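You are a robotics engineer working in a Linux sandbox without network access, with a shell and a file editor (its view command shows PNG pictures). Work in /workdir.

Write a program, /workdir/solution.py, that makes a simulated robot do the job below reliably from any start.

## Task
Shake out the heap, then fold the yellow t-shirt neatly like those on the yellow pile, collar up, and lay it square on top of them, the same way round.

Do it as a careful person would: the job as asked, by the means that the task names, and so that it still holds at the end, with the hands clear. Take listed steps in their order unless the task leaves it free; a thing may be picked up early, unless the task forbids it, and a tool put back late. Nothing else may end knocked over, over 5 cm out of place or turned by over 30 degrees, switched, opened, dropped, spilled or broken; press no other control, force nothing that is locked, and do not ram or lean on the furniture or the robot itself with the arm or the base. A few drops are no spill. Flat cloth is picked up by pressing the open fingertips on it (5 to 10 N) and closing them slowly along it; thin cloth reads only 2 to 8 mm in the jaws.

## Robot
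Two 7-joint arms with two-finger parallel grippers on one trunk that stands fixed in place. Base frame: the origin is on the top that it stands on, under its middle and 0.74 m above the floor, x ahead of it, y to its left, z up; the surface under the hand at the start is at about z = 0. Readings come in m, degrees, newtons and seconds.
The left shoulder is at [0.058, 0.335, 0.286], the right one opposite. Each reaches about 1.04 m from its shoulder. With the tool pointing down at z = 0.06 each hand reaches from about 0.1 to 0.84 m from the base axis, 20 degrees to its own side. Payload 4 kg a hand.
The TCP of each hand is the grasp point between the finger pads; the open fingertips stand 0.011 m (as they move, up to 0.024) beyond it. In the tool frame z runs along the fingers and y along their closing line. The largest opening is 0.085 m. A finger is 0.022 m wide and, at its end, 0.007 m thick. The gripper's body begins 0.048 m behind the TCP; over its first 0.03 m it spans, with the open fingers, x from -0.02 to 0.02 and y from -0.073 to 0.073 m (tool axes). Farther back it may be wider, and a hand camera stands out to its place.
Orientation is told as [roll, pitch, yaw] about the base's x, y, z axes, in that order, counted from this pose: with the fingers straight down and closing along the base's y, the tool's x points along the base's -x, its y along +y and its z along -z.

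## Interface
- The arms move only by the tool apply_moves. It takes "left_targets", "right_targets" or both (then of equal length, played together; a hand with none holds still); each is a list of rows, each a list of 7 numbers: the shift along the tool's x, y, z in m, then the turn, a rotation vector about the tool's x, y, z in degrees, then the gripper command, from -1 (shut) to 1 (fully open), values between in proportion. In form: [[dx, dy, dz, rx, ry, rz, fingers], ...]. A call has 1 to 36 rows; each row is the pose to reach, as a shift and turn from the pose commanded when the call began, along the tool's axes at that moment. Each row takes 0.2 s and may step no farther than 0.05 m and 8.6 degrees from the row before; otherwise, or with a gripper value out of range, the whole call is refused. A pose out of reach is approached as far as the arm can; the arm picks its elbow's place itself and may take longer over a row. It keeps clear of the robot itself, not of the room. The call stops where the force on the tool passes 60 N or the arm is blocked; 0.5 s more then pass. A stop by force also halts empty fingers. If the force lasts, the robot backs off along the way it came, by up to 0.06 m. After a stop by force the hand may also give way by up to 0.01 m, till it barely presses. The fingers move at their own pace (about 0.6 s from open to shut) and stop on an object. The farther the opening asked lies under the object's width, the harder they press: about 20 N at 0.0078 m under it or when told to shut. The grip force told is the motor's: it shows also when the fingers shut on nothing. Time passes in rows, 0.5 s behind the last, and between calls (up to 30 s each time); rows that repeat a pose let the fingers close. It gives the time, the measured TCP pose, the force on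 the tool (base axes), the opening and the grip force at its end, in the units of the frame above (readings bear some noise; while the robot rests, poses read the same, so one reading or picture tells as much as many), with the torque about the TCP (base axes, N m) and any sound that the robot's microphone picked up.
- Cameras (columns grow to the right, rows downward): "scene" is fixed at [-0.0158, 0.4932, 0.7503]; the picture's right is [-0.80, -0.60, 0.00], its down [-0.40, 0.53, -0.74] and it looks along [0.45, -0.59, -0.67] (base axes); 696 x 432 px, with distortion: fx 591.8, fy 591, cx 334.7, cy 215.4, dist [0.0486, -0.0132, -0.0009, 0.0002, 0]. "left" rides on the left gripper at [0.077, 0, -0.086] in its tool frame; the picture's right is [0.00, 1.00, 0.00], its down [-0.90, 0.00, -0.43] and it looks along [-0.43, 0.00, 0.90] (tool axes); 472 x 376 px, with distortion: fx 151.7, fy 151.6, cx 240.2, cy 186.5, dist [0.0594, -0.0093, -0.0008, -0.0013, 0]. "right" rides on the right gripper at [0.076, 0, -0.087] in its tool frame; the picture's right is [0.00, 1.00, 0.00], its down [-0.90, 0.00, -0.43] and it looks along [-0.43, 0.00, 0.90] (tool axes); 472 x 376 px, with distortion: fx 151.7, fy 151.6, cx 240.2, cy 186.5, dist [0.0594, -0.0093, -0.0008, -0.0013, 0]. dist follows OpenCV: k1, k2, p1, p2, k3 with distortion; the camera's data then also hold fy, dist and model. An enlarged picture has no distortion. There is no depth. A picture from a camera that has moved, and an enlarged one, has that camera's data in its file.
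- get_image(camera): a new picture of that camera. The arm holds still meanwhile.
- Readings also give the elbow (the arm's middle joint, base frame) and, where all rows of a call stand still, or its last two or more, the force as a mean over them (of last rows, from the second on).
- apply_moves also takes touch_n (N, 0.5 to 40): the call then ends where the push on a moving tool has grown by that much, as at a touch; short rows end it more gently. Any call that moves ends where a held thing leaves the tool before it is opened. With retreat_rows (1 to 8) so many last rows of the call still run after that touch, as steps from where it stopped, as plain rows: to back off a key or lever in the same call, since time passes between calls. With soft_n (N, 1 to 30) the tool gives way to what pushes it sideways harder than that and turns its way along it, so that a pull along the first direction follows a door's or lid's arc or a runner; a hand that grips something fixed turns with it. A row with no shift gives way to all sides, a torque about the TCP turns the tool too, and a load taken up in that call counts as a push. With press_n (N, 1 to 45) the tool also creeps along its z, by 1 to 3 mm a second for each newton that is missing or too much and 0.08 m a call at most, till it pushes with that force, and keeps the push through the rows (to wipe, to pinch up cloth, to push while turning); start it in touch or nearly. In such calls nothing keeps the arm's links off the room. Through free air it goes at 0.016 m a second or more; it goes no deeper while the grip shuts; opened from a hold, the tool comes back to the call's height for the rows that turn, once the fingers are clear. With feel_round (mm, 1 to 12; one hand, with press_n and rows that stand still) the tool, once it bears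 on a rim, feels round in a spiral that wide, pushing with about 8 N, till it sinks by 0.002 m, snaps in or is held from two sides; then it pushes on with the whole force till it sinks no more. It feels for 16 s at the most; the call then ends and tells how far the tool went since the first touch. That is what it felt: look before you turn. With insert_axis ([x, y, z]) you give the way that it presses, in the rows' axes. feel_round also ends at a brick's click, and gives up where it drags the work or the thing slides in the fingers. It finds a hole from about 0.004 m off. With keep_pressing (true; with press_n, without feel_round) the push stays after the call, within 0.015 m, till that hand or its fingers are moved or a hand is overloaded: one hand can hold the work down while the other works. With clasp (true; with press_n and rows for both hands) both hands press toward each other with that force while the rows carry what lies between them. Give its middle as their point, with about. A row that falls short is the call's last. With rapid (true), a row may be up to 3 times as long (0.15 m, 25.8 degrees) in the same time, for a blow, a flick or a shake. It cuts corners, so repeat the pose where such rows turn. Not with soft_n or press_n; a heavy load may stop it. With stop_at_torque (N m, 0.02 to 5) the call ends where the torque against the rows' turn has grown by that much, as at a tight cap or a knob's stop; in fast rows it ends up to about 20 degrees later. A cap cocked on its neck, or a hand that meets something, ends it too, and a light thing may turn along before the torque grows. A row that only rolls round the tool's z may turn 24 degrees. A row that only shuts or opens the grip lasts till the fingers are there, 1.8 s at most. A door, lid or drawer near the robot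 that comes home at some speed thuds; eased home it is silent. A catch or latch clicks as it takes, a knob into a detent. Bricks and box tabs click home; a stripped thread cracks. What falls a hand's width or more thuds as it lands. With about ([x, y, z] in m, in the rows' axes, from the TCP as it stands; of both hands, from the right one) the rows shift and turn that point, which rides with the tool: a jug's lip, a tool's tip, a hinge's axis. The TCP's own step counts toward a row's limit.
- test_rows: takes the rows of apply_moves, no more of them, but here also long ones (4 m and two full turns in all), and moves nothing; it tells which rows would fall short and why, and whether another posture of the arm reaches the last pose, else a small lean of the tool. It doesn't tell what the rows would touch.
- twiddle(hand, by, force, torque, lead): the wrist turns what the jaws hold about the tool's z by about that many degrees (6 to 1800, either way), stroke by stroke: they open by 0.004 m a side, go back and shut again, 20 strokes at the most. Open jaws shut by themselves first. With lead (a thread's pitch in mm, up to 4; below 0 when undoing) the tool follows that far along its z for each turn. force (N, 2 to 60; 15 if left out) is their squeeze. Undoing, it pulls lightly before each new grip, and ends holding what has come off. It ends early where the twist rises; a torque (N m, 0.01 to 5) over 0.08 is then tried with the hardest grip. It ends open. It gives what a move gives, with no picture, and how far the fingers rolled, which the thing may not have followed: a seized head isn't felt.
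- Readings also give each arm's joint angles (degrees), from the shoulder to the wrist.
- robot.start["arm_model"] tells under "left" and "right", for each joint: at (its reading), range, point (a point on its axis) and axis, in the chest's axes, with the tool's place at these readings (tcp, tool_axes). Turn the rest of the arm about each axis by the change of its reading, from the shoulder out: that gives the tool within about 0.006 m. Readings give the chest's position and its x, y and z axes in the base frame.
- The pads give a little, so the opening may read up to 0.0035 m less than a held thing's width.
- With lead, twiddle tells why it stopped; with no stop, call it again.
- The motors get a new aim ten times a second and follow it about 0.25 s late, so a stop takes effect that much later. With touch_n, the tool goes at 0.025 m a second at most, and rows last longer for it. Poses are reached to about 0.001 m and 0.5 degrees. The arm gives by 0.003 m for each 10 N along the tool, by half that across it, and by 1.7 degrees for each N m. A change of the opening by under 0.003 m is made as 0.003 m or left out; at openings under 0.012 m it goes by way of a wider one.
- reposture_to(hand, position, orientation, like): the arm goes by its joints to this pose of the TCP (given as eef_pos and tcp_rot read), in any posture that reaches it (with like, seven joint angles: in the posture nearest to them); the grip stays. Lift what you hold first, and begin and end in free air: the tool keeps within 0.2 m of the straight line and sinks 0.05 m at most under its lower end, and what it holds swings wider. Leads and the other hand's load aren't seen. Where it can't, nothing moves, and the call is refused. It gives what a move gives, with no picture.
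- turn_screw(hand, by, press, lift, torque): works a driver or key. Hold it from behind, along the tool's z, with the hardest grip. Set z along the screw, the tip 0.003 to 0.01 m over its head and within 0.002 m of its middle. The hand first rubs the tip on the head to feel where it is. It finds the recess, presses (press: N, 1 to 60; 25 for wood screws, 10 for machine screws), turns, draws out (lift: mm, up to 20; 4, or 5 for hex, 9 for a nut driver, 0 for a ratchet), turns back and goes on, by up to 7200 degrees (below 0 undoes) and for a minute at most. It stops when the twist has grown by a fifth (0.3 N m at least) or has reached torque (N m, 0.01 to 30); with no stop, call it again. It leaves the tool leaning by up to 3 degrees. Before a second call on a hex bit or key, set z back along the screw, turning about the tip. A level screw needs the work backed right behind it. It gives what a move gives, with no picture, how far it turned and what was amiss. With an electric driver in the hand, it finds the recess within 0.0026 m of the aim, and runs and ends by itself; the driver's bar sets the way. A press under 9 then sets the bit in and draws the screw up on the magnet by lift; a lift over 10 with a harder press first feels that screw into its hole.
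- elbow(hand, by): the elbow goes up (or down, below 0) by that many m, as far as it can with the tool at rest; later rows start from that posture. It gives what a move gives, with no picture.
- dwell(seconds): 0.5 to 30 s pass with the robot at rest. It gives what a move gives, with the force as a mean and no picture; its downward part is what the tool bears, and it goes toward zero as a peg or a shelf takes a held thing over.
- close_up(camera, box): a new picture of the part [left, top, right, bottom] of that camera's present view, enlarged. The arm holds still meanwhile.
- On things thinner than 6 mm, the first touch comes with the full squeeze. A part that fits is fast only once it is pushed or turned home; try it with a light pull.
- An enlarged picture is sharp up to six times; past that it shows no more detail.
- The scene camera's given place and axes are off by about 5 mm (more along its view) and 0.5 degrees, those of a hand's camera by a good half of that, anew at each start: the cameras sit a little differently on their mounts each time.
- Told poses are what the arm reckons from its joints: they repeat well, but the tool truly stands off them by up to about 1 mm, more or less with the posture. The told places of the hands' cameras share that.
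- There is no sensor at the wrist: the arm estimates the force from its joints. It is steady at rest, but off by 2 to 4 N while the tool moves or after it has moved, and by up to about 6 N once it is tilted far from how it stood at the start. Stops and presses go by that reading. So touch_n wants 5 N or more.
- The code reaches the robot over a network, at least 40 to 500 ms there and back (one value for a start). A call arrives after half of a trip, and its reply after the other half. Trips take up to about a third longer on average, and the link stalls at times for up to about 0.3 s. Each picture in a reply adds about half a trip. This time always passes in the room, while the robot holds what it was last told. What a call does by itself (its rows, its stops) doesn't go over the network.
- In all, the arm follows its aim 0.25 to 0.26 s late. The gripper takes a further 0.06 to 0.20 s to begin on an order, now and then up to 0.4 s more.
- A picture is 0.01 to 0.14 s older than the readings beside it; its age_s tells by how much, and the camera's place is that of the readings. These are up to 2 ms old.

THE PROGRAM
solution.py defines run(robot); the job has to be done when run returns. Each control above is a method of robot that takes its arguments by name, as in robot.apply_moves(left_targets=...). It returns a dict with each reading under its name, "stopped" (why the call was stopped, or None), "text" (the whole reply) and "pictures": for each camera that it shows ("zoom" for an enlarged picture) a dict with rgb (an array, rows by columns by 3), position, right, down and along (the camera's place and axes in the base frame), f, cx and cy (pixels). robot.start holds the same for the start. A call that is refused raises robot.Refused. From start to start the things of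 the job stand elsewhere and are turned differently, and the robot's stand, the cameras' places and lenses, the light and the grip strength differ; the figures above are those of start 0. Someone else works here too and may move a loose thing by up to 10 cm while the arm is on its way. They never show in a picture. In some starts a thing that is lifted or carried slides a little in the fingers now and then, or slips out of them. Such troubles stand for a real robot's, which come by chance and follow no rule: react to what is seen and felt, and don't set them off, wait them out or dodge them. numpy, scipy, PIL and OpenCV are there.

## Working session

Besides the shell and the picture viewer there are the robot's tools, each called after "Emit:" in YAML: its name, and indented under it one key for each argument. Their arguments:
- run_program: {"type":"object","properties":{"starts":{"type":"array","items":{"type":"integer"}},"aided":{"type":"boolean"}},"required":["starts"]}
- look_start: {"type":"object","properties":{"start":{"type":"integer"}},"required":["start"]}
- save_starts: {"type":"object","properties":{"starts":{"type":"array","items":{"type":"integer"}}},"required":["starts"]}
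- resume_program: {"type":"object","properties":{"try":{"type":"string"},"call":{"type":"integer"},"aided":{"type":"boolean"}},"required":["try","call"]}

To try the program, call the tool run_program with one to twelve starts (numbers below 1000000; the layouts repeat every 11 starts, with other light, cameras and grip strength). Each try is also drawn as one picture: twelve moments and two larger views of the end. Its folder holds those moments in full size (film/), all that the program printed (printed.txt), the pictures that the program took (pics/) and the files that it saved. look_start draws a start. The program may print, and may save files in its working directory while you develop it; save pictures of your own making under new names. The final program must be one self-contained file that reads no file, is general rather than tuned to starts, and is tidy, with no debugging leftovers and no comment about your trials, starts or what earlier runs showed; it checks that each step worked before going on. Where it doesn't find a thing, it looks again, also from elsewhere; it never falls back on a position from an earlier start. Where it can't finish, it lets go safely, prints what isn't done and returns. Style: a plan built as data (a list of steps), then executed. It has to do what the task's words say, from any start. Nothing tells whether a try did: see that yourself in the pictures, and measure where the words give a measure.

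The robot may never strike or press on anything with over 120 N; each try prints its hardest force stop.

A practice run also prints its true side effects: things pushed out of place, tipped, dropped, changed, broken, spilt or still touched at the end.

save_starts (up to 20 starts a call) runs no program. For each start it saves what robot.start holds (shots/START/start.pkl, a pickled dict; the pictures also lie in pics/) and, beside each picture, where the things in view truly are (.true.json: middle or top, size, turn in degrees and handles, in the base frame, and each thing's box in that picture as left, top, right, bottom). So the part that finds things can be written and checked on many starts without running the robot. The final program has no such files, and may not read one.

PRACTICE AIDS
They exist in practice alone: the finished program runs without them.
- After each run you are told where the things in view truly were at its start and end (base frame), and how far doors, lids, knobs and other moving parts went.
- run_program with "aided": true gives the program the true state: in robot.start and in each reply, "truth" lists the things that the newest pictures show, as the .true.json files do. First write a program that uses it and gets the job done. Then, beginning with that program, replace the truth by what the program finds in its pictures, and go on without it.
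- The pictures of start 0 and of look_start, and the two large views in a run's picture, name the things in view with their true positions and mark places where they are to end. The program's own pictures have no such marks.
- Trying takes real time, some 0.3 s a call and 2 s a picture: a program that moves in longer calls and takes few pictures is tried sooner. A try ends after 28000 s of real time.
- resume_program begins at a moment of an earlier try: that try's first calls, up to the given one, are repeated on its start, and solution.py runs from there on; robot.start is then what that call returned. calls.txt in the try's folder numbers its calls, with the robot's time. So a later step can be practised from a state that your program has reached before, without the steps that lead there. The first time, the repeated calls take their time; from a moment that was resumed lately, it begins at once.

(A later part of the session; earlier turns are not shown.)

View /workdir/tmp/m.png

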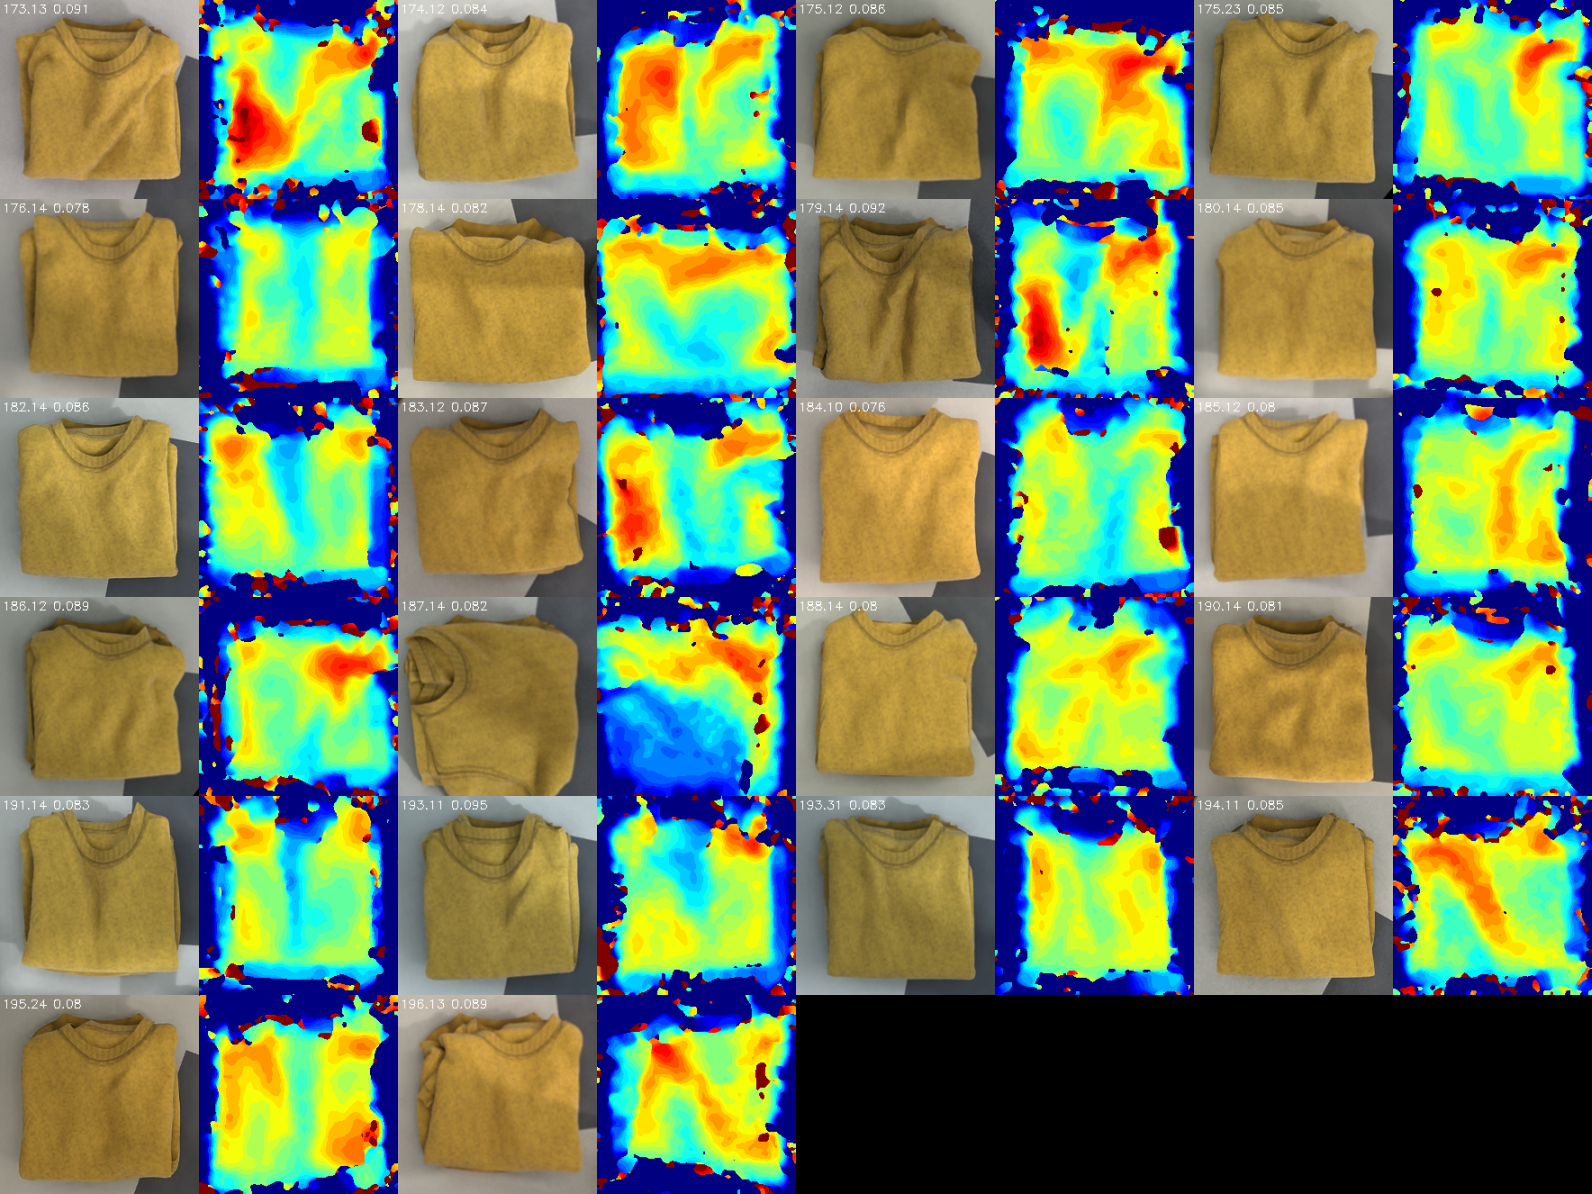

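```bash
cd /workdir; ls; wc -l src/*.py core.py
```

```text
__pycache__
build.sh
core.py
dev.py
dev2.py
dev_main.py
e1.py
e2.py
e3.py
e4.py
e5.py
e6.py
e7.py
e8.py
ed.py
fake.py
fake4.py
fin.py
fin2.py
fk.sh
flips.py
fp.py
gap.py
geo.py
hemlaid.py
hf.py
hooks.py
kin.py
last.py
lg.py
ls.sh
old_survey.py
pics
pl.py
rig0.py
rs.py
runs
shots
show.py
solution.py
src
start0
strip.py
sub.py
t_arm.py
t_cal.py
t_cr.py
t_e2.py
t_edge.py
t_fc.py
t_fin.py
t_gone.py
t_hc.py
t_ik.py
t_lay.py
t_map.py
t_neck.py
t_neck2.py
t_neck3.py
t_pz.py
t_sl.py
t_st.py
t_tl.py
t_tr.py
t_w.py
t_x.py
tmp
tools.py
var.py
wd.py
xs.sh
    74 src/a_base.py
   397 src/b_arms.py
   153 src/c_see.py
   114 src/d_room.py
   283 src/e_cloth.py
   221 src/f_haul.py
   121 src/g_layout.py
   151 src/h_handle.py
   286 src/i_job.py
  1800 core.py
  3600 total
```

```bash
cd /workdir; cat src/a_base.py src/b_arms.py
```

```text
"""Shake out a heaped t-shirt, fold it and lay it on the pile, collar up.

Lengths are in metres and angles in degrees, in the base frame. A hand's pose is
(x, y, z, yaw, lean x, lean y): where its closed fingertips are, how it is turned about the
vertical, and how far its fingers point away from straight down, toward x and y.
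"""
import contextlib
import itertools
from collections import namedtuple
from functools import partial

import cv2
import numpy as np
from scipy import ndimage
from scipy.interpolate import interp1d
from scipy.linalg import block_diag
from scipy.optimize import least_squares
from scipy.spatial.transform import Rotation
from scipy.stats import theilslopes

HANDS = ("left", "right")
SIDES = np.array([1.0, -1.0])


class Trouble(Exception):
    """A step did not work."""


class Unseen(Trouble):
    """A thing is not where it was looked for."""


# ---------------------------------------------------------------- plane geometry

def vec(*values):
    return np.array(values, float)


def length(v):
    return np.linalg.norm(v, axis=-1)


def unit(v):
    return v / np.maximum(length(v), 1e-9)[..., None]


def dot(a, b):
    return (a * b).sum(-1)


def across(v):
    """The vector turned a quarter turn to the left."""
    return np.stack([-v[..., 1], v[..., 0]], -1)


def bearing(v):
    return np.degrees(np.arctan2(v[..., 1], v[..., 0]))


def toward(angle):
    return np.stack([np.cos(np.radians(angle)), np.sin(np.radians(angle))], -1)


def wrapped(angle, about=0.0):
    return about + (angle - about + 180) % 360 - 180


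def raised(xy, z):
    return np.concatenate([xy, np.broadcast_to(z, xy.shape[:-1])[..., None]], -1)


def excess(value):
    return np.maximum(value, 0.0)


# ---------------------------------------------------------------- the arms

SHOULDERS = vec((0.058, 0.335, 0.286), (0.058, -0.335, 0.286))
UPPER_ARM, FOREARM = 0.421, 0.314
FINGERTIP = 0.024                    # closed fingertips beyond the TCP
WRIST = 0.31 + FINGERTIP             # wrist centre behind the fingertips
WIDE_OPEN = 0.085
JOINT_ENDS = vec(165, 120, 60, 141, 150, 113, 165)   # beyond these an arm is about to wind up
UNWOUND = vec(50, -6, 0, 120, 0, 20, 0)              # here shoulder and wrist turn over with little swing
# Balls that enclose a hand: x, y, z in tool axes from the fingertips, and radius.
HAND_BALLS = vec((0, 0.022, -0.014, 0.013), (0, -0.022, -0.014, 0.013),
                 (0, 0.034, -0.05, 0.018), (0, -0.034, -0.05, 0.018),
                 (0, 0.044, -0.09, 0.024), (0, -0.044, -0.09, 0.024),
                 (0.072, 0, -0.125, 0.03), (0.055, 0, -0.21, 0.04), (0, 0, -0.135, 0.044),
                 (0, 0, -0.195, 0.047), (0, 0, -0.265, 0.047), (0, 0, -WRIST, 0.052))
FOREARM_BALLS, UPPER_ARM_BALLS = (0.25, 0.5, 0.75, 1), (0.2, 0.4, 0.6, 0.8)
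RADII = np.r_[HAND_BALLS[:, 3], 0.045, 0.045, 0.045, 0.055, 0.05, 0.05, 0.05, 0.05]
SHY_RADII = RADII + 0.022 * (np.arange(len(RADII)) >= len(HAND_BALLS))   # toward the other arm
LOWER_ARM = slice(0, 16)
UP = vec(0, 0, 1)
# The robot's fixed parts as capsules (end, end, radius): two columns and the post.
TRUNK = [(vec(0.06, 0.33, 0), vec(0.06, 0.33, 0.29), 0.052),
         (vec(0.06, -0.33, 0), vec(0.06, -0.33, 0.29), 0.052),
         (vec(0, 0, 0), vec(0, 0, 0.03), 0.052),
         (vec(0.02, 0, 0.06), vec(-0.1, 0, 0.06), 0.04),
         (vec(0.01, 0, 0.07), vec(-0.19, 0, 0.92), 0.028)]

# How far a pose may stray from its aim at unit cost: in place, upward, in yaw, in lean across
# the closing line and in lean along it.
LOOSE = (0.15, 0.15, 120, 40, 40)
VIEWING = (0.03, 0.03, 120, 8, 8)
CARRYING = (0.001, 0.01, 30, 30, 30)
LAYING = (0.001, 0.005, 15, 15, 15)
PINCHING = (0.001, 0.001, 8, 7, 1.5)
PLUCKING = (0.001, 0.001, 70, 20, 1.5)
FIXED = (1e-4, 1e-4, 0.05, 0.05, 0.05)

Aim = namedtuple("Aim", "pose slack")


def aim(xy, z, yaw, slack, lean=(0, 0)):
    return Aim(vec(*xy, z, yaw, *lean), slack)


def aside(hand):
    return aim(vec(0.27, 0.38 * SIDES[hand]), 0.38, 180, LOOSE)


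def tool_axes(pose):
    """The tool's x, y and z axes as the rows of a matrix."""
    lean = np.radians(pose[..., 4:6])
    tilt = length(lean)[..., None]
    sine, versine = np.sinc(tilt / np.pi), np.sinc(tilt / (2 * np.pi)) ** 2 / 2
    level = toward(pose[..., 3])
    axes = []
    for axis in (-level, across(level)):
        share = dot(lean, axis)[..., None]
        axes.append(np.concatenate([axis - versine * share * lean, sine * share], -1))
    return np.stack(axes + [np.concatenate([lean * sine, -np.cos(tilt)], -1)], -2)


def natural_yaw(hand, xy):
    """The yaw at which the last joint is in the middle of its range."""
    return bearing(xy - SHOULDERS[hand, :2]) + 180


def crossing(left, right):
    """How far the line between the hands is turned from that which keeps each arm on its side."""
    middle = (left + right) / 2
    natural = unit(middle - SHOULDERS[1, :2]) - unit(middle - SHOULDERS[0, :2])
    return wrapped(bearing(left - right) - bearing(natural))


def posture(poses, elbows):
    """Both arms, with the elbows toward given ways: enclosing balls, reach, and the wrist's
    bend, its margin against flipping over and its twist."""
    axes = tool_axes(poses)
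    hand = poses[..., None, :3] + HAND_BALLS[:, :3] @ axes
    wrist = hand[..., -1, :]
    reach, out = length(wrist - SHOULDERS), unit(wrist - SHOULDERS)
    span = np.clip(reach, 0.15, UPPER_ARM + FOREARM - 0.005)[..., None]
    along = (span ** 2 + UPPER_ARM ** 2 - FOREARM ** 2) / (2 * span)
    aside = unit(elbows - out * dot(out, elbows)[..., None])
    elbow = SHOULDERS + out * along + aside * np.sqrt(excess(UPPER_ARM ** 2 - along ** 2))
    links = [wrist + (elbow - wrist) * part for part in FOREARM_BALLS]
    links += [elbow + (SHOULDERS - elbow) * part for part in UPPER_ARM_BALLS]
    forearm = unit(wrist - elbow)
    bend = np.degrees(np.arccos(np.clip(dot(forearm, axes[..., 2, :]), -1, 1)))
    hinge, plain = np.cross(forearm, axes[..., 2, :]), np.cross(aside, out)
    margin = np.degrees(np.arctan2(dot(hinge, plain), dot(forearm, axes[..., 2, :]))
                        + 0.6 * abs(dot(plain, axes[..., 2, :])))
    hinge = hinge * dot(hinge, plain)[..., None] + 0.05 * plain
    twist = np.degrees(np.arctan2(dot(hinge, axes[..., 0, :]), -dot(hinge, axes[..., 1, :])))
    twist = wrapped(twist, poses[..., 3] - bearing(out) - 180)
    return np.concatenate([hand, np.stack(links, -2)], -2), reach, bend, margin, twist


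def trunk_distance(points):
    gaps = []
    for start, end, radius in TRUNK:
        part = np.clip(dot(points - start, end - start) / dot(end - start, end - start), 0, 1)
        gaps.append(length(points - start - part[..., None] * (end - start)) - radius)
    return np.min(gaps, 0)


def crowding(balls, room, caution=0):
    """How much too near the arms are to the robot's fixed parts, the table and the room."""
    lower, radii = balls[..., LOWER_ARM, :], RADII[LOWER_ARM]
    terms = [excess(0.018 + 0.01 * caution - trunk_distance(lower) + radii) / 0.005,
             excess(0.008 - lower[..., 2:, 2] + radii[2:]) / 0.004]
    return np.concatenate(terms + (room.crowding(lower, radii, caution) if room else []), -1)


def strain(poses, room, elbows=UP, caution=0):
    """How far pairs of poses go beyond the arms' limits and clearances; about 1 is harmless."""
    balls, reach, bend, margin, twist = posture(poses, elbows)
    left, right = balls[..., 0, :, :], balls[..., 1, :, :]
    squares = (dot(left, left)[..., None] + dot(right, right)[..., None, :]
               - 2 * left @ right.swapaxes(-1, -2))
    apart = np.sqrt(excess(squares)) - SHY_RADII[:, None] - SHY_RADII
    off_axis = length(balls[..., len(HAND_BALLS) - 1, :2] - SHOULDERS[:, :2])
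    gap = 0.018 + 0.01 * caution
    terms = [excess(reach - 0.695 + 0.01 * caution) / 0.005, excess(0.285 + 0.02 * caution - reach) / 0.006,
             excess(bend - 106 + 4 * caution) / 2.5, excess(27 + 8 * caution - margin) / 5,
             excess(abs(twist) - 135 + 15 * caution) / 8, twist / 250,
             excess(abs(crossing(poses[..., 0, :2], poses[..., 1, :2])) - 105) / 6,
             excess(gap - apart.min(-1)) / 0.004, excess(gap - apart.min(-2)) / 0.004,
             excess(length(poses[..., 4:]) - 80) / 2, excess(0.15 + 0.04 * caution - off_axis) / 0.03,
             crowding(balls, room, caution)]
    return np.concatenate([term.reshape(poses.shape[:-2] + (-1,)) for term in terms], -1)


def descend(misfit, smooth, shift):
    """Lowers the squares of the misfits of a path's shifts, and their roughness, by damped steps."""
    def cost(trial):
        return (misfit(trial) ** 2).sum() + trial.ravel() @ smooth @ trial.ravel()

    best, damping = cost(shift), 0.3
    for _ in range(40):
        now = misfit(shift)
        slope = (misfit(shift + 1e-3 * np.eye(12)[:, None]) - now).transpose(1, 0, 2) / 1e-3
        matrix = smooth + block_diag(*(slope @ slope.transpose(0, 2, 1)))
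        gradient = (slope @ now[..., None]).ravel() + smooth @ shift.ravel()
        while damping < 1e4:
            change = np.linalg.solve(matrix + damping * np.eye(len(matrix)), -gradient)
            trial = shift + change.reshape(shift.shape) / max(1, abs(change).max() / 1.2)
            gain = best - cost(trial)
            if gain > 0:
                shift, best, damping = trial, best - gain, damping / 3
                break
            damping = damping * 5 + 0.05
        if gain < 0.002 * best + 0.01:
            break
    return shift, best


def fit_path(aims, straining, stiffness=1.0):
    """Poses as near to the aims (a list of pairs) as the strain allows, and what they cost."""
    wanted = np.array([[one.pose for one in pair] for pair in aims])
    place, rise, turn, sideways, along = np.array([[one.slack for one in pair] for pair in aims]).T.swapaxes(1, 2)
    scale = vec(0.04, 0.04, 0.04, 18, 14, 14)
    level_aim = toward(wanted[..., 3])

    def poses_at(shift):
        return wanted + shift.reshape(shift.shape[:-1] + (2, 6)) * scale

    def misfit(shift):
        poses = poses_at(shift)
        off, level = poses - wanted, toward(poses[..., 3])
        return np.concatenate([
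            off[..., 0] / place, off[..., 1] / place, off[..., 2] / np.where(off[..., 2] < 0, place, rise),
            off[..., 3] / turn,
            (dot(poses[..., 4:], level) - dot(wanted[..., 4:], level_aim)) / sideways,
            (dot(poses[..., 4:], across(level)) - dot(wanted[..., 4:], across(level_aim))) / along,
            straining(poses)], -1)

    steps = np.kron(np.diff(np.eye(len(aims)), axis=0), np.eye(12)) * stiffness
    upright = -wanted * (np.arange(6) > 3) * (along[..., None] > 5) / scale
    fits = []
    for start in (0 * upright, upright):
        fits.append(descend(misfit, steps.T @ steps, start.reshape(-1, 12)))
        if fits[-1][1] < 25:
            break
    shift, cost = min(fits, key=lambda fit: fit[1])
    return poses_at(shift), cost


def finer(path, parts):
    ticks = np.arange(len(path))
    return interp1d(ticks, path, axis=0)(np.linspace(0, ticks[-1], parts * ticks[-1] + 1))


class Joints:
    """Foresees where the elbows go: the arms follow the hands with the least joint motion."""

    def __init__(self, start):
        self.at, self.points, self.axes, self.tcp, self.tool = (
            np.array([start["arm_model"][name][key] for name in HANDS])
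            for key in ("at", "point", "axis", "tcp", "tool_axes"))
        self.chest = vec(*start["chest position"])

    def forward(self, angles):
        """The joints' points and axes, the TCP and the tool's axes, of both arms."""
        turns = (self.axes * (angles - self.at)[..., None]).reshape(-1, 3)
        turns = Rotation.from_rotvec(-turns, degrees=True).as_matrix().reshape(2, 7, 3, 3)
        turn, shift, points, axes = np.eye(3), self.chest, [], []
        for k in range(7):
            points.append(self.points[:, k, None] @ turn + shift)
            axes.append(self.axes[:, k, None] @ turn)
            turn = turns[:, k] @ turn
            shift = points[-1] - self.points[:, k, None] @ turn
        return np.hstack(points), np.hstack(axes), self.tcp[:, None] @ turn + shift, self.tool @ turn

    def along(self, angles, path):
        """The ways from shoulder to elbow and the joint angles at each pose of a path."""
        elbows, track = [], []
        for before, pose in zip(np.concatenate([path[:1], path]), path):
            for part in (0.25, 0.5, 0.75, 1):
                points, axes, tcp, tool = self.forward(angles)
                goal = before + (pose - before) * part
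                wanted = tool_axes(goal)
                error = np.c_[goal[:, :3] - FINGERTIP * wanted[:, 2] - tcp[:, 0],
                              np.cross(tool, wanted).sum(1) / 2]
                slopes = np.concatenate([np.cross(axes, tcp - points), axes], -1)
                push = np.linalg.solve(slopes.swapaxes(1, 2) @ slopes + 2e-4 * np.eye(6), error[..., None])
                angles = angles + np.degrees(slopes @ push)[..., 0]
                angles[:, 3] = np.maximum(angles[:, 3], 20)
            elbows.append(self.forward(angles)[0][:, 3] - SHOULDERS)
            track.append(angles)
        return np.array(elbows), np.array(track)


class Arms:
    """Moves the two hands along paths that keep clear of the robot and the room."""

    def __init__(self, robot):
        self.robot = robot
        self.reading = robot.start
        self.joints = Joints(robot.start)
        self.room = None
        self.opening = vec(*(self.width(hand) for hand in (0, 1)))

    def width(self, hand):
        return self.reading[HANDS[hand] + "_gripper_width"]

    def force(self, hand):
        return vec(*self.reading[HANDS[hand] + "_wrist_force"])

    def angles(self):
        return np.array([self.reading[name + "_joint angles"] for name in HANDS], float)

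    def poses(self):
        poses = np.zeros((2, 6))
        for hand, name in enumerate(HANDS):
            turn = Rotation.from_euler("xyz", self.reading[name + "_tcp_rot"], degrees=True)
            axes = (turn.as_matrix() * vec(-1, 1, -1)).T
            pose = poses[hand]
            pose[:3] = vec(*self.reading[name + "_eef_pos"]) + FINGERTIP * axes[2]
            pose[4:] = unit(axes[2, :2]) * np.degrees(np.arccos(np.clip(-axes[2, 2], -1, 1)))
            yaw = bearing(tool_axes(pose)[:2] @ axes[0] * vec(1, -1))
            twist = self.angles()[hand, 6] * (2 * hand - 1)
            pose[3] = wrapped(yaw, natural_yaw(hand, (pose[:3] - WRIST * axes[2])[:2]) + twist)
        return poses

    def above(self, z):
        """Aims for both hands to rise to a height, if they are not there yet."""
        return {hand: Aim(vec(*pose[:2], max(pose[2], z), *pose[3:]), CARRYING)
                for hand, pose in enumerate(self.poses())}

    def play(self, poses, openings=None, hands=(0, 1), **options):
        """Runs through pairs of poses, one row each. Tells whether they were in reach."""
        poses = np.array(poses)
        openings = np.broadcast_to(self.opening if openings is None else openings, (len(poses), 2))
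        while len(poses):
            now = self.poses()
            turned = abs(poses[:, :, 3:] - now[:, 3:]).sum(-1).max(-1)
            count = max(1, min(36, np.argmax(np.append(turned, 999) > 170)))
            rows = {}
            for hand in hands:
                start, axes = tool_axes(now[hand]), tool_axes(poses[:count, hand])
                shift = poses[:count, hand, :3] - now[hand, :3] - FINGERTIP * (axes[:, 2] - start[2])
                turn = Rotation.from_matrix(start @ axes.transpose(0, 2, 1)).as_rotvec(degrees=True)
                fingers = np.clip(2 * openings[:count, hand] / WIDE_OPEN - 1, -1, 1)
                rows[HANDS[hand] + "_targets"] = np.c_[shift @ start.T, turn, fingers].tolist()
            self.reading = self.robot.apply_moves(**rows, **options)
            self.opening = openings[count - 1].copy()
            if "out of reach" in self.reading["text"] or "arm near" in str(self.reading["stopped"]):
                return False
            if self.reading["stopped"]:
                raise Trouble(str(self.reading["stopped"]))
            poses, openings = poses[count:], openings[count:]
        return True

    def follow(self, path, speed=1.0, opening=None, rest=0):
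        """Goes through the poses of a path in even rows. Tells whether the hands arrived."""
        now = self.poses()
        now[:, 3] = wrapped(now[:, 3], path[0, :, 3])
        path = np.concatenate([[now], path[1:]])
        steps = np.diff(path, axis=0)
        rows = np.maximum(length(steps[..., :3]) / (0.044 * speed), length(steps[..., 3:]) / 7.2)
        clock = np.r_[0, np.cumsum(rows.max(-1) + 1e-6)]
        ticks = np.linspace(0, clock[-1], int(np.ceil(clock[-1])) + 1)[1:]
        self.play(interp1d(clock, path, axis=0)(np.r_[ticks, [clock[-1]] * rest]), opening)
        off = self.poses() - path[-1]
        return length(off[:, :3]).max() < 0.01 and length(off[:, 4:]).max() < 6

    def plan(self, route, caution):
        """A path along a route of {hand: aim}; a hand without an aim only keeps out of the way.

        Also gives the stage that each pose leads to; None for both if there is no clear way.
        """
        last = [Aim(pose, FIXED) for pose in self.poses()]
        aims, stages = [last], [0]
        for number, stage in enumerate(route):
            goal = [stage.get(hand, Aim(last[hand].pose, LOOSE)) for hand in (0, 1)]
            steps = np.array([b.pose - a.pose for a, b in zip(last, goal)])
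            count = int(max(length(steps[:, :3]).max() / 0.07, length(steps[:, 3:]).max() / 25)
                        * (1 + caution / 2)) + 1
            for k in range(1, count):
                aims.append([Aim(a.pose + step * k / count, np.maximum(a.slack, b.slack))
                             for a, b, step in zip(last, goal, steps)])
            aims.append(goal)
            stages += [number] * count
            last = goal
        path, _ = fit_path(aims, partial(strain, room=self.room, caution=caution))
        strains = strain(finer(path, 3), self.room).max(-1)
        return (path, stages) if strains.max() < max(4, strains[0] + 1) else (None, None)

    def clear_run(self, path):
        """How many steps of a path the arms can take before a sinking elbow strains them."""
        elbows, angles = self.joints.along(self.angles(), path)
        strains = np.maximum(strain(path, self.room, elbows).max(-1),
                             2.5 + (abs(angles) - JOINT_ENDS).max((1, 2)) / 3)
        harmless = strains < np.maximum(strain(path, self.room).max(-1) + 1, 2.5)
        return np.argmin(np.append(harmless[1:], False))

    def safe_part(self, step, least_bend):
        """How far a step can be taken before an elbow swings against something or a wrist straightens."""
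        path = finer(step, 6)
        elbows, angles = self.joints.along(self.angles(), path)
        nearness = np.maximum(crowding(posture(path, elbows)[0], self.room).max((1, 2)),
                              3.5 + (least_bend - abs(angles[..., 5]).min(1)) / 3)
        count = np.argmin(np.append(nearness[1:] < max(3.5, nearness[0]), False))
        return path[count] if count else None

    def walk(self, path, least_bend, **options):
        """Follows a path, raising the elbows where needed. Tells whether the hands arrived."""
        while len(path) > 1:
            steps = self.clear_run(path)
            if steps < min(2, len(path) - 1) and self.raise_elbows():
                steps = self.clear_run(path)
            if not steps:
                pose, steps = self.safe_part(path[:2], least_bend), 1
                if pose is None:
                    return False
                if not np.allclose(pose, path[1]):
                    path = np.insert(path, 1, pose, axis=0)
            if not self.follow(path[:steps + 1], **options):
                return False
            path = path[steps:]
        return True

    def go(self, route, **options):
        """Follows a route; plans anew, with wider margins, where an arm falls short."""
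        for caution in range(3):
            path, stages = self.plan(route, caution)
            if path is None:
                continue
            if self.walk(path, 8 - 4 * caution, **options):
                return
            reached = length(path[..., :3] - self.poses()[:, :3]).sum(-1).argmin()
            route = route[stages[min(reached + 1, len(path) - 1)]:]
            self.raise_elbows()
        raise Trouble("the arms found no way")

    def raise_elbows(self):
        """Tells whether an elbow was low enough to be raised."""
        highest = posture(self.poses(), UP)[0][:, LOWER_ARM.stop - 1, 2]
        gains = highest - [self.reading[name + "_elbow"][2] for name in HANDS]
        for hand in np.flatnonzero(gains > 0.006):
            self.reading = self.robot.elbow(hand=HANDS[hand], by=float(gains[hand] + 0.005))
        return gains.max() > 0.006

    def untwist(self):
        """Brings arms that have flipped over back to their plain posture. Tells whether one had."""
        flipped = np.flatnonzero(abs(self.angles()[:, [2, 4]]).max(1) > 90)
        _, _, tcps, tools = self.joints.forward(vec(UNWOUND, UNWOUND))
        for hand in flipped:
            with contextlib.suppress(Trouble):
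                self.go([self.above(0.3), {1 - hand: aside(1 - hand)}])
            turn = Rotation.from_matrix(tools[hand].T * vec(-1, 1, -1)).as_euler("xyz", degrees=True)
            for like in (self.angles()[hand], UNWOUND):
                with contextlib.suppress(self.robot.Refused):
                    self.reading = self.robot.reposture_to(hand=HANDS[hand], position=tcps[hand, 0].tolist(),
                                                           orientation=turn.tolist(), like=like.tolist())
        return len(flipped) > 0
```

```bash
cd /workdir; cat src/c_see.py src/d_room.py
```

```text
# ---------------------------------------------------------------- pictures

def disc(radius):
    return cv2.getStructuringElement(cv2.MORPH_ELLIPSE, (2 * radius + 1,) * 2)


def morph(mask, operation, radius):
    return cv2.morphologyEx(mask.astype(np.uint8), operation, disc(radius)).astype(bool)


def blur(image, sigma):
    return cv2.GaussianBlur(image.astype(np.float32), (0, 0), sigma)


def pieces(mask, least):
    """The connected parts of a mask that have so many cells, the largest first."""
    labels, _ = ndimage.label(mask)
    sizes = np.bincount(labels.ravel())[1:]
    return [labels == k + 1 for k in np.argsort(-sizes) if sizes[k] >= least]


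def project(picture, points):
    """Columns and rows of points in a hand's picture, and which of them it shows."""
    offset = points - picture["position"]
    depth = offset @ picture["along"]
    x, y = (np.clip(offset @ picture[axis] / np.maximum(depth, 1e-3), -2, 2)
            for axis in ("right", "down"))
    past_fingers = (y < 0.12) | (abs(x) > 0.42 + 1.6 * y) | (abs(x) < 0.3) & (y < 0.55)
    shown = (depth > 0.01) & past_fingers
    if "dist" in picture:
        k1, k2, p1, p2, _ = picture["dist"]
        r2 = np.minimum(x * x + y * y, 4.5)
        gain = 1 + k1 * r2 + k2 * r2 * r2
        x, y = (x * gain + 2 * p1 * x * y + p2 * (r2 + 2 * x * x),
                y * gain + 2 * p2 * x * y + p1 * (r2 + 2 * y * y))
    column = picture["f"] * x + picture["cx"]
    row = picture.get("fy", picture["f"]) * y + picture["cy"]
    height, width = picture["rgb"].shape[:2]
    shown &= (column > 1) & (column < width - 2) & (row > 1) & (row < height - 2)
    return column.astype(np.float32), row.astype(np.float32), shown


def brightness(picture):
    return np.log(picture["rgb"].astype(np.float32) + 25).mean(-1)


def is_yellow(rgb):
    hue, saturation, value = cv2.split(cv2.cvtColor(rgb, cv2.COLOR_RGB2HSV))
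    return (hue >= 15) & (hue <= 32) & (saturation > 120) & (value > 35)


class Place(namedtuple("Place", "centre angle")):
    """A frame on the table. For a shirt, its first axis points from the hem to the collar."""

    def at(self, ahead, left=0.0):
        axis = toward(self.angle)
        return (self.centre + axis * np.asarray(ahead)[..., None]
                + across(axis) * np.asarray(left)[..., None])

    def local(self, xy):
        axis = toward(self.angle)
        return np.stack([dot(xy - self.centre, axis), dot(xy - self.centre, across(axis))], -1)


class Grid:
    """Square cells on the table, about the centre of a place."""

    def __init__(self, place, half, cell):
        self.place, self.half, self.cell = place, half, cell
        self.ticks = np.arange(-half, half + cell / 2, cell)
        self.xy = place.at(*np.meshgrid(self.ticks, self.ticks, indexing="ij"))

    def index(self, xy):
        return (self.place.local(xy) + self.half) / self.cell

    def sample(self, field, xy):
        index = np.moveaxis(self.index(xy), -1, 0)
        return ndimage.map_coordinates(field, index, output=float, order=1, mode="nearest")

    def view(self, picture, z=0.0, image=None):
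        """A picture as it falls on the cells at a height, and which cells it shows."""
        column, row, shown = project(picture, raised(self.xy, z))
        image = picture["rgb"] if image is None else image
        return cv2.remap(image, column, row, cv2.INTER_LINEAR), shown

    def clearance(self, mask):
        """The distance of each cell from the mask, below zero inside it."""
        if not mask.any():
            return np.full(mask.shape, 2 * self.half)
        return self.cell * (ndimage.distance_transform_edt(~mask)
                            - ndimage.distance_transform_edt(mask))


def camera_axes(picture):
    return vec(picture["right"], picture["down"], picture["along"])


def corrected(picture, error):
    """A picture with its camera shifted and turned (in radians) along its own axes."""
    axes = camera_axes(picture)
    right, down, along = Rotation.from_rotvec(error[3:]).as_matrix().T @ axes
    return dict(picture, position=picture["position"] + error[:3] @ axes, right=right, down=down, along=along)


def shared_corners(grid, pair):
    """The two rays, each in its camera's axes, to corners that two pictures show near the table."""
    images, both = [], True
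    for picture in pair:
        light = brightness(picture)
        image, shown = grid.view(picture, 0.005, (light - blur(light, 8)) * 150 + 128)
        images.append(np.clip(image, 0, 255).astype(np.uint8))
        both &= shown & (length(grid.xy - picture["position"][:2]) < 0.5)
    starts = cv2.goodFeaturesToTrack(images[0], 60, 0.08, 8, blockSize=7,
                                     mask=morph(both, cv2.MORPH_ERODE, 7).astype(np.uint8))
    if starts is None:
        return []
    ends = cv2.calcOpticalFlowPyrLK(*images, starts, None, winSize=(15, 15), maxLevel=1)[0]
    rays = []
    for cells in np.hstack([starts, ends]):
        patches = [cv2.getRectSubPix(image, (15, 15), tuple(cell)) for image, cell in zip(images, cells)]
        if length(cells[0] - cells[1]) < 12 and cv2.matchTemplate(*patches, cv2.TM_CCOEFF_NORMED) > 0.85:
            points = raised(grid.place.at(*(cells[:, ::-1] * grid.cell - grid.half).T), 0.005)
            rays.append([camera_axes(picture) @ unit(point - picture["position"])
                         for picture, point in zip(pair, points)])
    return rays


def mounting_errors(pictures):
    """How the hands' cameras sit off their told places, from pictures taken by the two in turn.

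    These are the errors with which rays to the same corner come nearest to meeting.
    """
    grid, usual = Grid(Place(vec(0.2, 0), 0.0), 0.8, 0.003), np.repeat((0.003, 0.005), 3)
    found = [(pair, rays) for pair in itertools.combinations(range(len(pictures)), 2)
             for rays in shared_corners(grid, [pictures[k] for k in pair])]
    if len(found) < 30:
        return np.zeros((2, 6))
    pairs, rays = map(np.array, zip(*found))
    axes = np.array([camera_axes(picture) for picture in pictures])[pairs]
    eyes = np.array([picture["position"] for picture in pictures])[pairs]

    def misses(errors, outlier):
        shift, turn = np.split((errors.reshape(2, 6) * usual)[pairs % 2], 2, -1)
        way, moved = np.einsum("...i,...ij->...j", [rays + np.cross(turn, rays), shift], axes)
        gaps = dot(unit(np.cross(way[:, 0], way[:, 1])), np.diff(eyes + moved, axis=1)[:, 0])
        return np.r_[gaps / 0.001 / np.hypot(1, gaps / outlier), errors]

    errors = np.zeros(12)
    for outlier in (0.004, 0.001):
        errors = least_squares(misses, errors, args=(outlier,)).x
    return errors.reshape(2, 6) * usual


# ---------------------------------------------------------------- the room

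MAP = Grid(Place(vec(0.2, 0), 0.0), 0.8, 0.005)
CLUTTER_TOP = 0.045


def yellow_things(pictures):
    """Masks of the yellow things on the map, as most pictures see them."""
    views = [MAP.view(picture, 0.025) for picture in pictures]
    votes = sum(is_yellow(rgb) & shown for rgb, shown in views)
    count = sum(shown.astype(int) for _, shown in views)
    return pieces(morph(votes > 0.4 * np.maximum(count, 1), cv2.MORPH_OPEN, 2), 300)


def plain_surfaces(pictures):
    """Masks of the bare table and of each wall, from pairs of pictures taken at once.

    Both are free of edges, but only on the table does the faint shading of a pair agree.
    """
    edges, shades, seen = [], [], []
    for picture in pictures:
        light = blur(np.log(picture["rgb"] + 25.0), 1.1)
        edge = np.sqrt((cv2.Sobel(light, -1, 1, 0) ** 2 + cv2.Sobel(light, -1, 0, 1) ** 2).mean(-1))
        layers, shown = MAP.view(picture, 0.0, np.dstack([edge / 8, light.mean(-1)]))
        edges.append(layers[..., 0])
        shades.append(layers[..., 1])
        seen.append(shown & (length(MAP.xy - picture["position"][:2]) < 0.75))
    usual_edge = np.ma.median(np.ma.array(edges, mask=~np.array(seen)), axis=0).filled(1)
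    plain = morph(usual_edge < 0.014, cv2.MORPH_OPEN, 3)
    inner = morph(plain, cv2.MORPH_ERODE, 3)
    shading = []
    for edge, shade, shown in zip(edges, shades, seen):
        weight = inner & shown & (edge < 0.03)
        fine, coarse = (blur(shade * weight, s) / (blur(weight, s) + 1e-6) for s in (1.5, 5))
        shading.append(np.clip(fine - coarse, -0.01, 0.01) * weight)
    first, second = np.array(shading[0::2]), np.array(shading[1::2])
    shared = (first != 0) & (second != 0)
    table, walls = np.zeros_like(plain), []
    for piece in pieces(plain, 100):
        a, b = first[shared & piece], second[shared & piece]
        if a @ b > 0.45 * np.sqrt((a @ a) * (b @ b)):
            table |= piece
        elif piece.sum() > 3000 and len(a) > 1000:
            walls.append(piece)
    return table, walls


def wall_distance(wall):
    """How far each cell of the map lies in front of the straight foot of a wall."""
    normals = toward(np.arange(0, 360, 1.0))
    feet = np.quantile(MAP.xy[wall][::7] @ normals.T, 0.01, axis=0)
    return feet.max() - 0.037 - MAP.xy @ normals[feet.argmax()]


def surface_points(pictures):
    """Points in space on which several pictures, taken near one another, agree."""
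    main = pictures[0]
    details = [blur(light, 1.2) - blur(light, 3.2) for light in map(brightness, pictures)]
    energy = blur(details[0] ** 2, 3)
    height, width = energy.shape
    pixels = np.stack(np.meshgrid(np.arange(width), np.arange(height)), -1).astype(np.float32)
    lens = vec((main["f"], 0, main["cx"]), (0, main["fy"], main["cy"]), (0, 0, 1))
    flat = cv2.undistortPoints(pixels.reshape(-1, 1, 2), lens, vec(*main["dist"]))
    rays = main["along"] + flat.reshape(height, width, 2) @ vec(main["right"], main["down"])
    usable = project(main, main["position"] + rays)[2] & (energy > 0.02 ** 2) & (rays[..., 2] < -0.2)
    rays /= np.maximum(-rays[..., 2:], 0.2)
    best, found = np.zeros((height, width)), np.zeros((height, width, 3))
    for z in np.arange(-0.03, 0.33, 0.012):
        points, match = main["position"] + rays * (main["position"][2] - z), usable
        for picture, detail in zip(pictures[1:], details[1:]):
            column, row, shown = project(picture, points)
            other = cv2.remap(detail, column, row, cv2.INTER_LINEAR)
            likeness = blur(details[0] * other, 3) / np.sqrt(energy * blur(other ** 2, 3) + 1e-9)
            match = np.minimum(match, likeness * shown)
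        better = match > best
        best[better], found[better] = match[better], points[better]
    return found[best > 0.85]


class Room:
    """Where the table is bare, and where low things, tall things and walls stand."""

    def __init__(self, pictures, points, yellow):
        table, walls = plain_surfaces(pictures)
        cloth = morph(yellow, cv2.MORPH_DILATE, 7)
        tops = np.zeros(table.shape)
        cells = np.clip(MAP.index(points[:, :2]).round().astype(int), 0, len(tops) - 1)
        np.maximum.at(tops, tuple(cells.T), points[:, 2])
        tops[cloth | (trunk_distance(raised(MAP.xy, 0.1)) < 0.04)] = 0
        tall = np.zeros_like(table)
        for piece in pieces(morph(tops > 0.08, cv2.MORPH_CLOSE, 2), 80):
            tall |= piece
        self.top = tops[tall].max(initial=0) + 0.02
        self.from_tall = MAP.clearance(tall)
        self.from_walls = np.min([wall_distance(wall) for wall in walls] + [np.ones(tops.shape)], 0)
        self.table = (morph(table | cloth, cv2.MORPH_CLOSE, 5) & (self.from_tall > 0.04)
                      & (self.from_walls > 0) & (trunk_distance(raised(MAP.xy, 0.03)) > 0.01))
        self.from_clutter = MAP.clearance(~self.table)
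        self.from_pile = np.ones(tops.shape)

    def set_pile(self, pile):
        self.from_pile = (abs(pile.local(MAP.xy)) - PILE_SIZE / 2).max(-1)
        self.from_clutter = MAP.clearance(~self.table | (self.from_pile < 0.012))

    def crowding(self, centres, radii, caution):
        """How much too near the balls of a lower arm are to low things, tall things and walls."""
        xy, z = centres[..., :2], centres[..., 2]
        low = np.maximum(MAP.sample(self.from_clutter, xy) + 0.012, z - CLUTTER_TOP)
        tall = np.maximum(MAP.sample(self.from_tall, xy), z - self.top)
        swinging = 0.025 * (1 + caution) * (np.arange(len(radii)) >= len(HAND_BALLS))
        return [excess(radii - low) / 0.007, excess(radii + 0.035 - tall) / 0.006,
                excess(radii + 0.03 + swinging - MAP.sample(self.from_walls, xy)) / 0.005]
```

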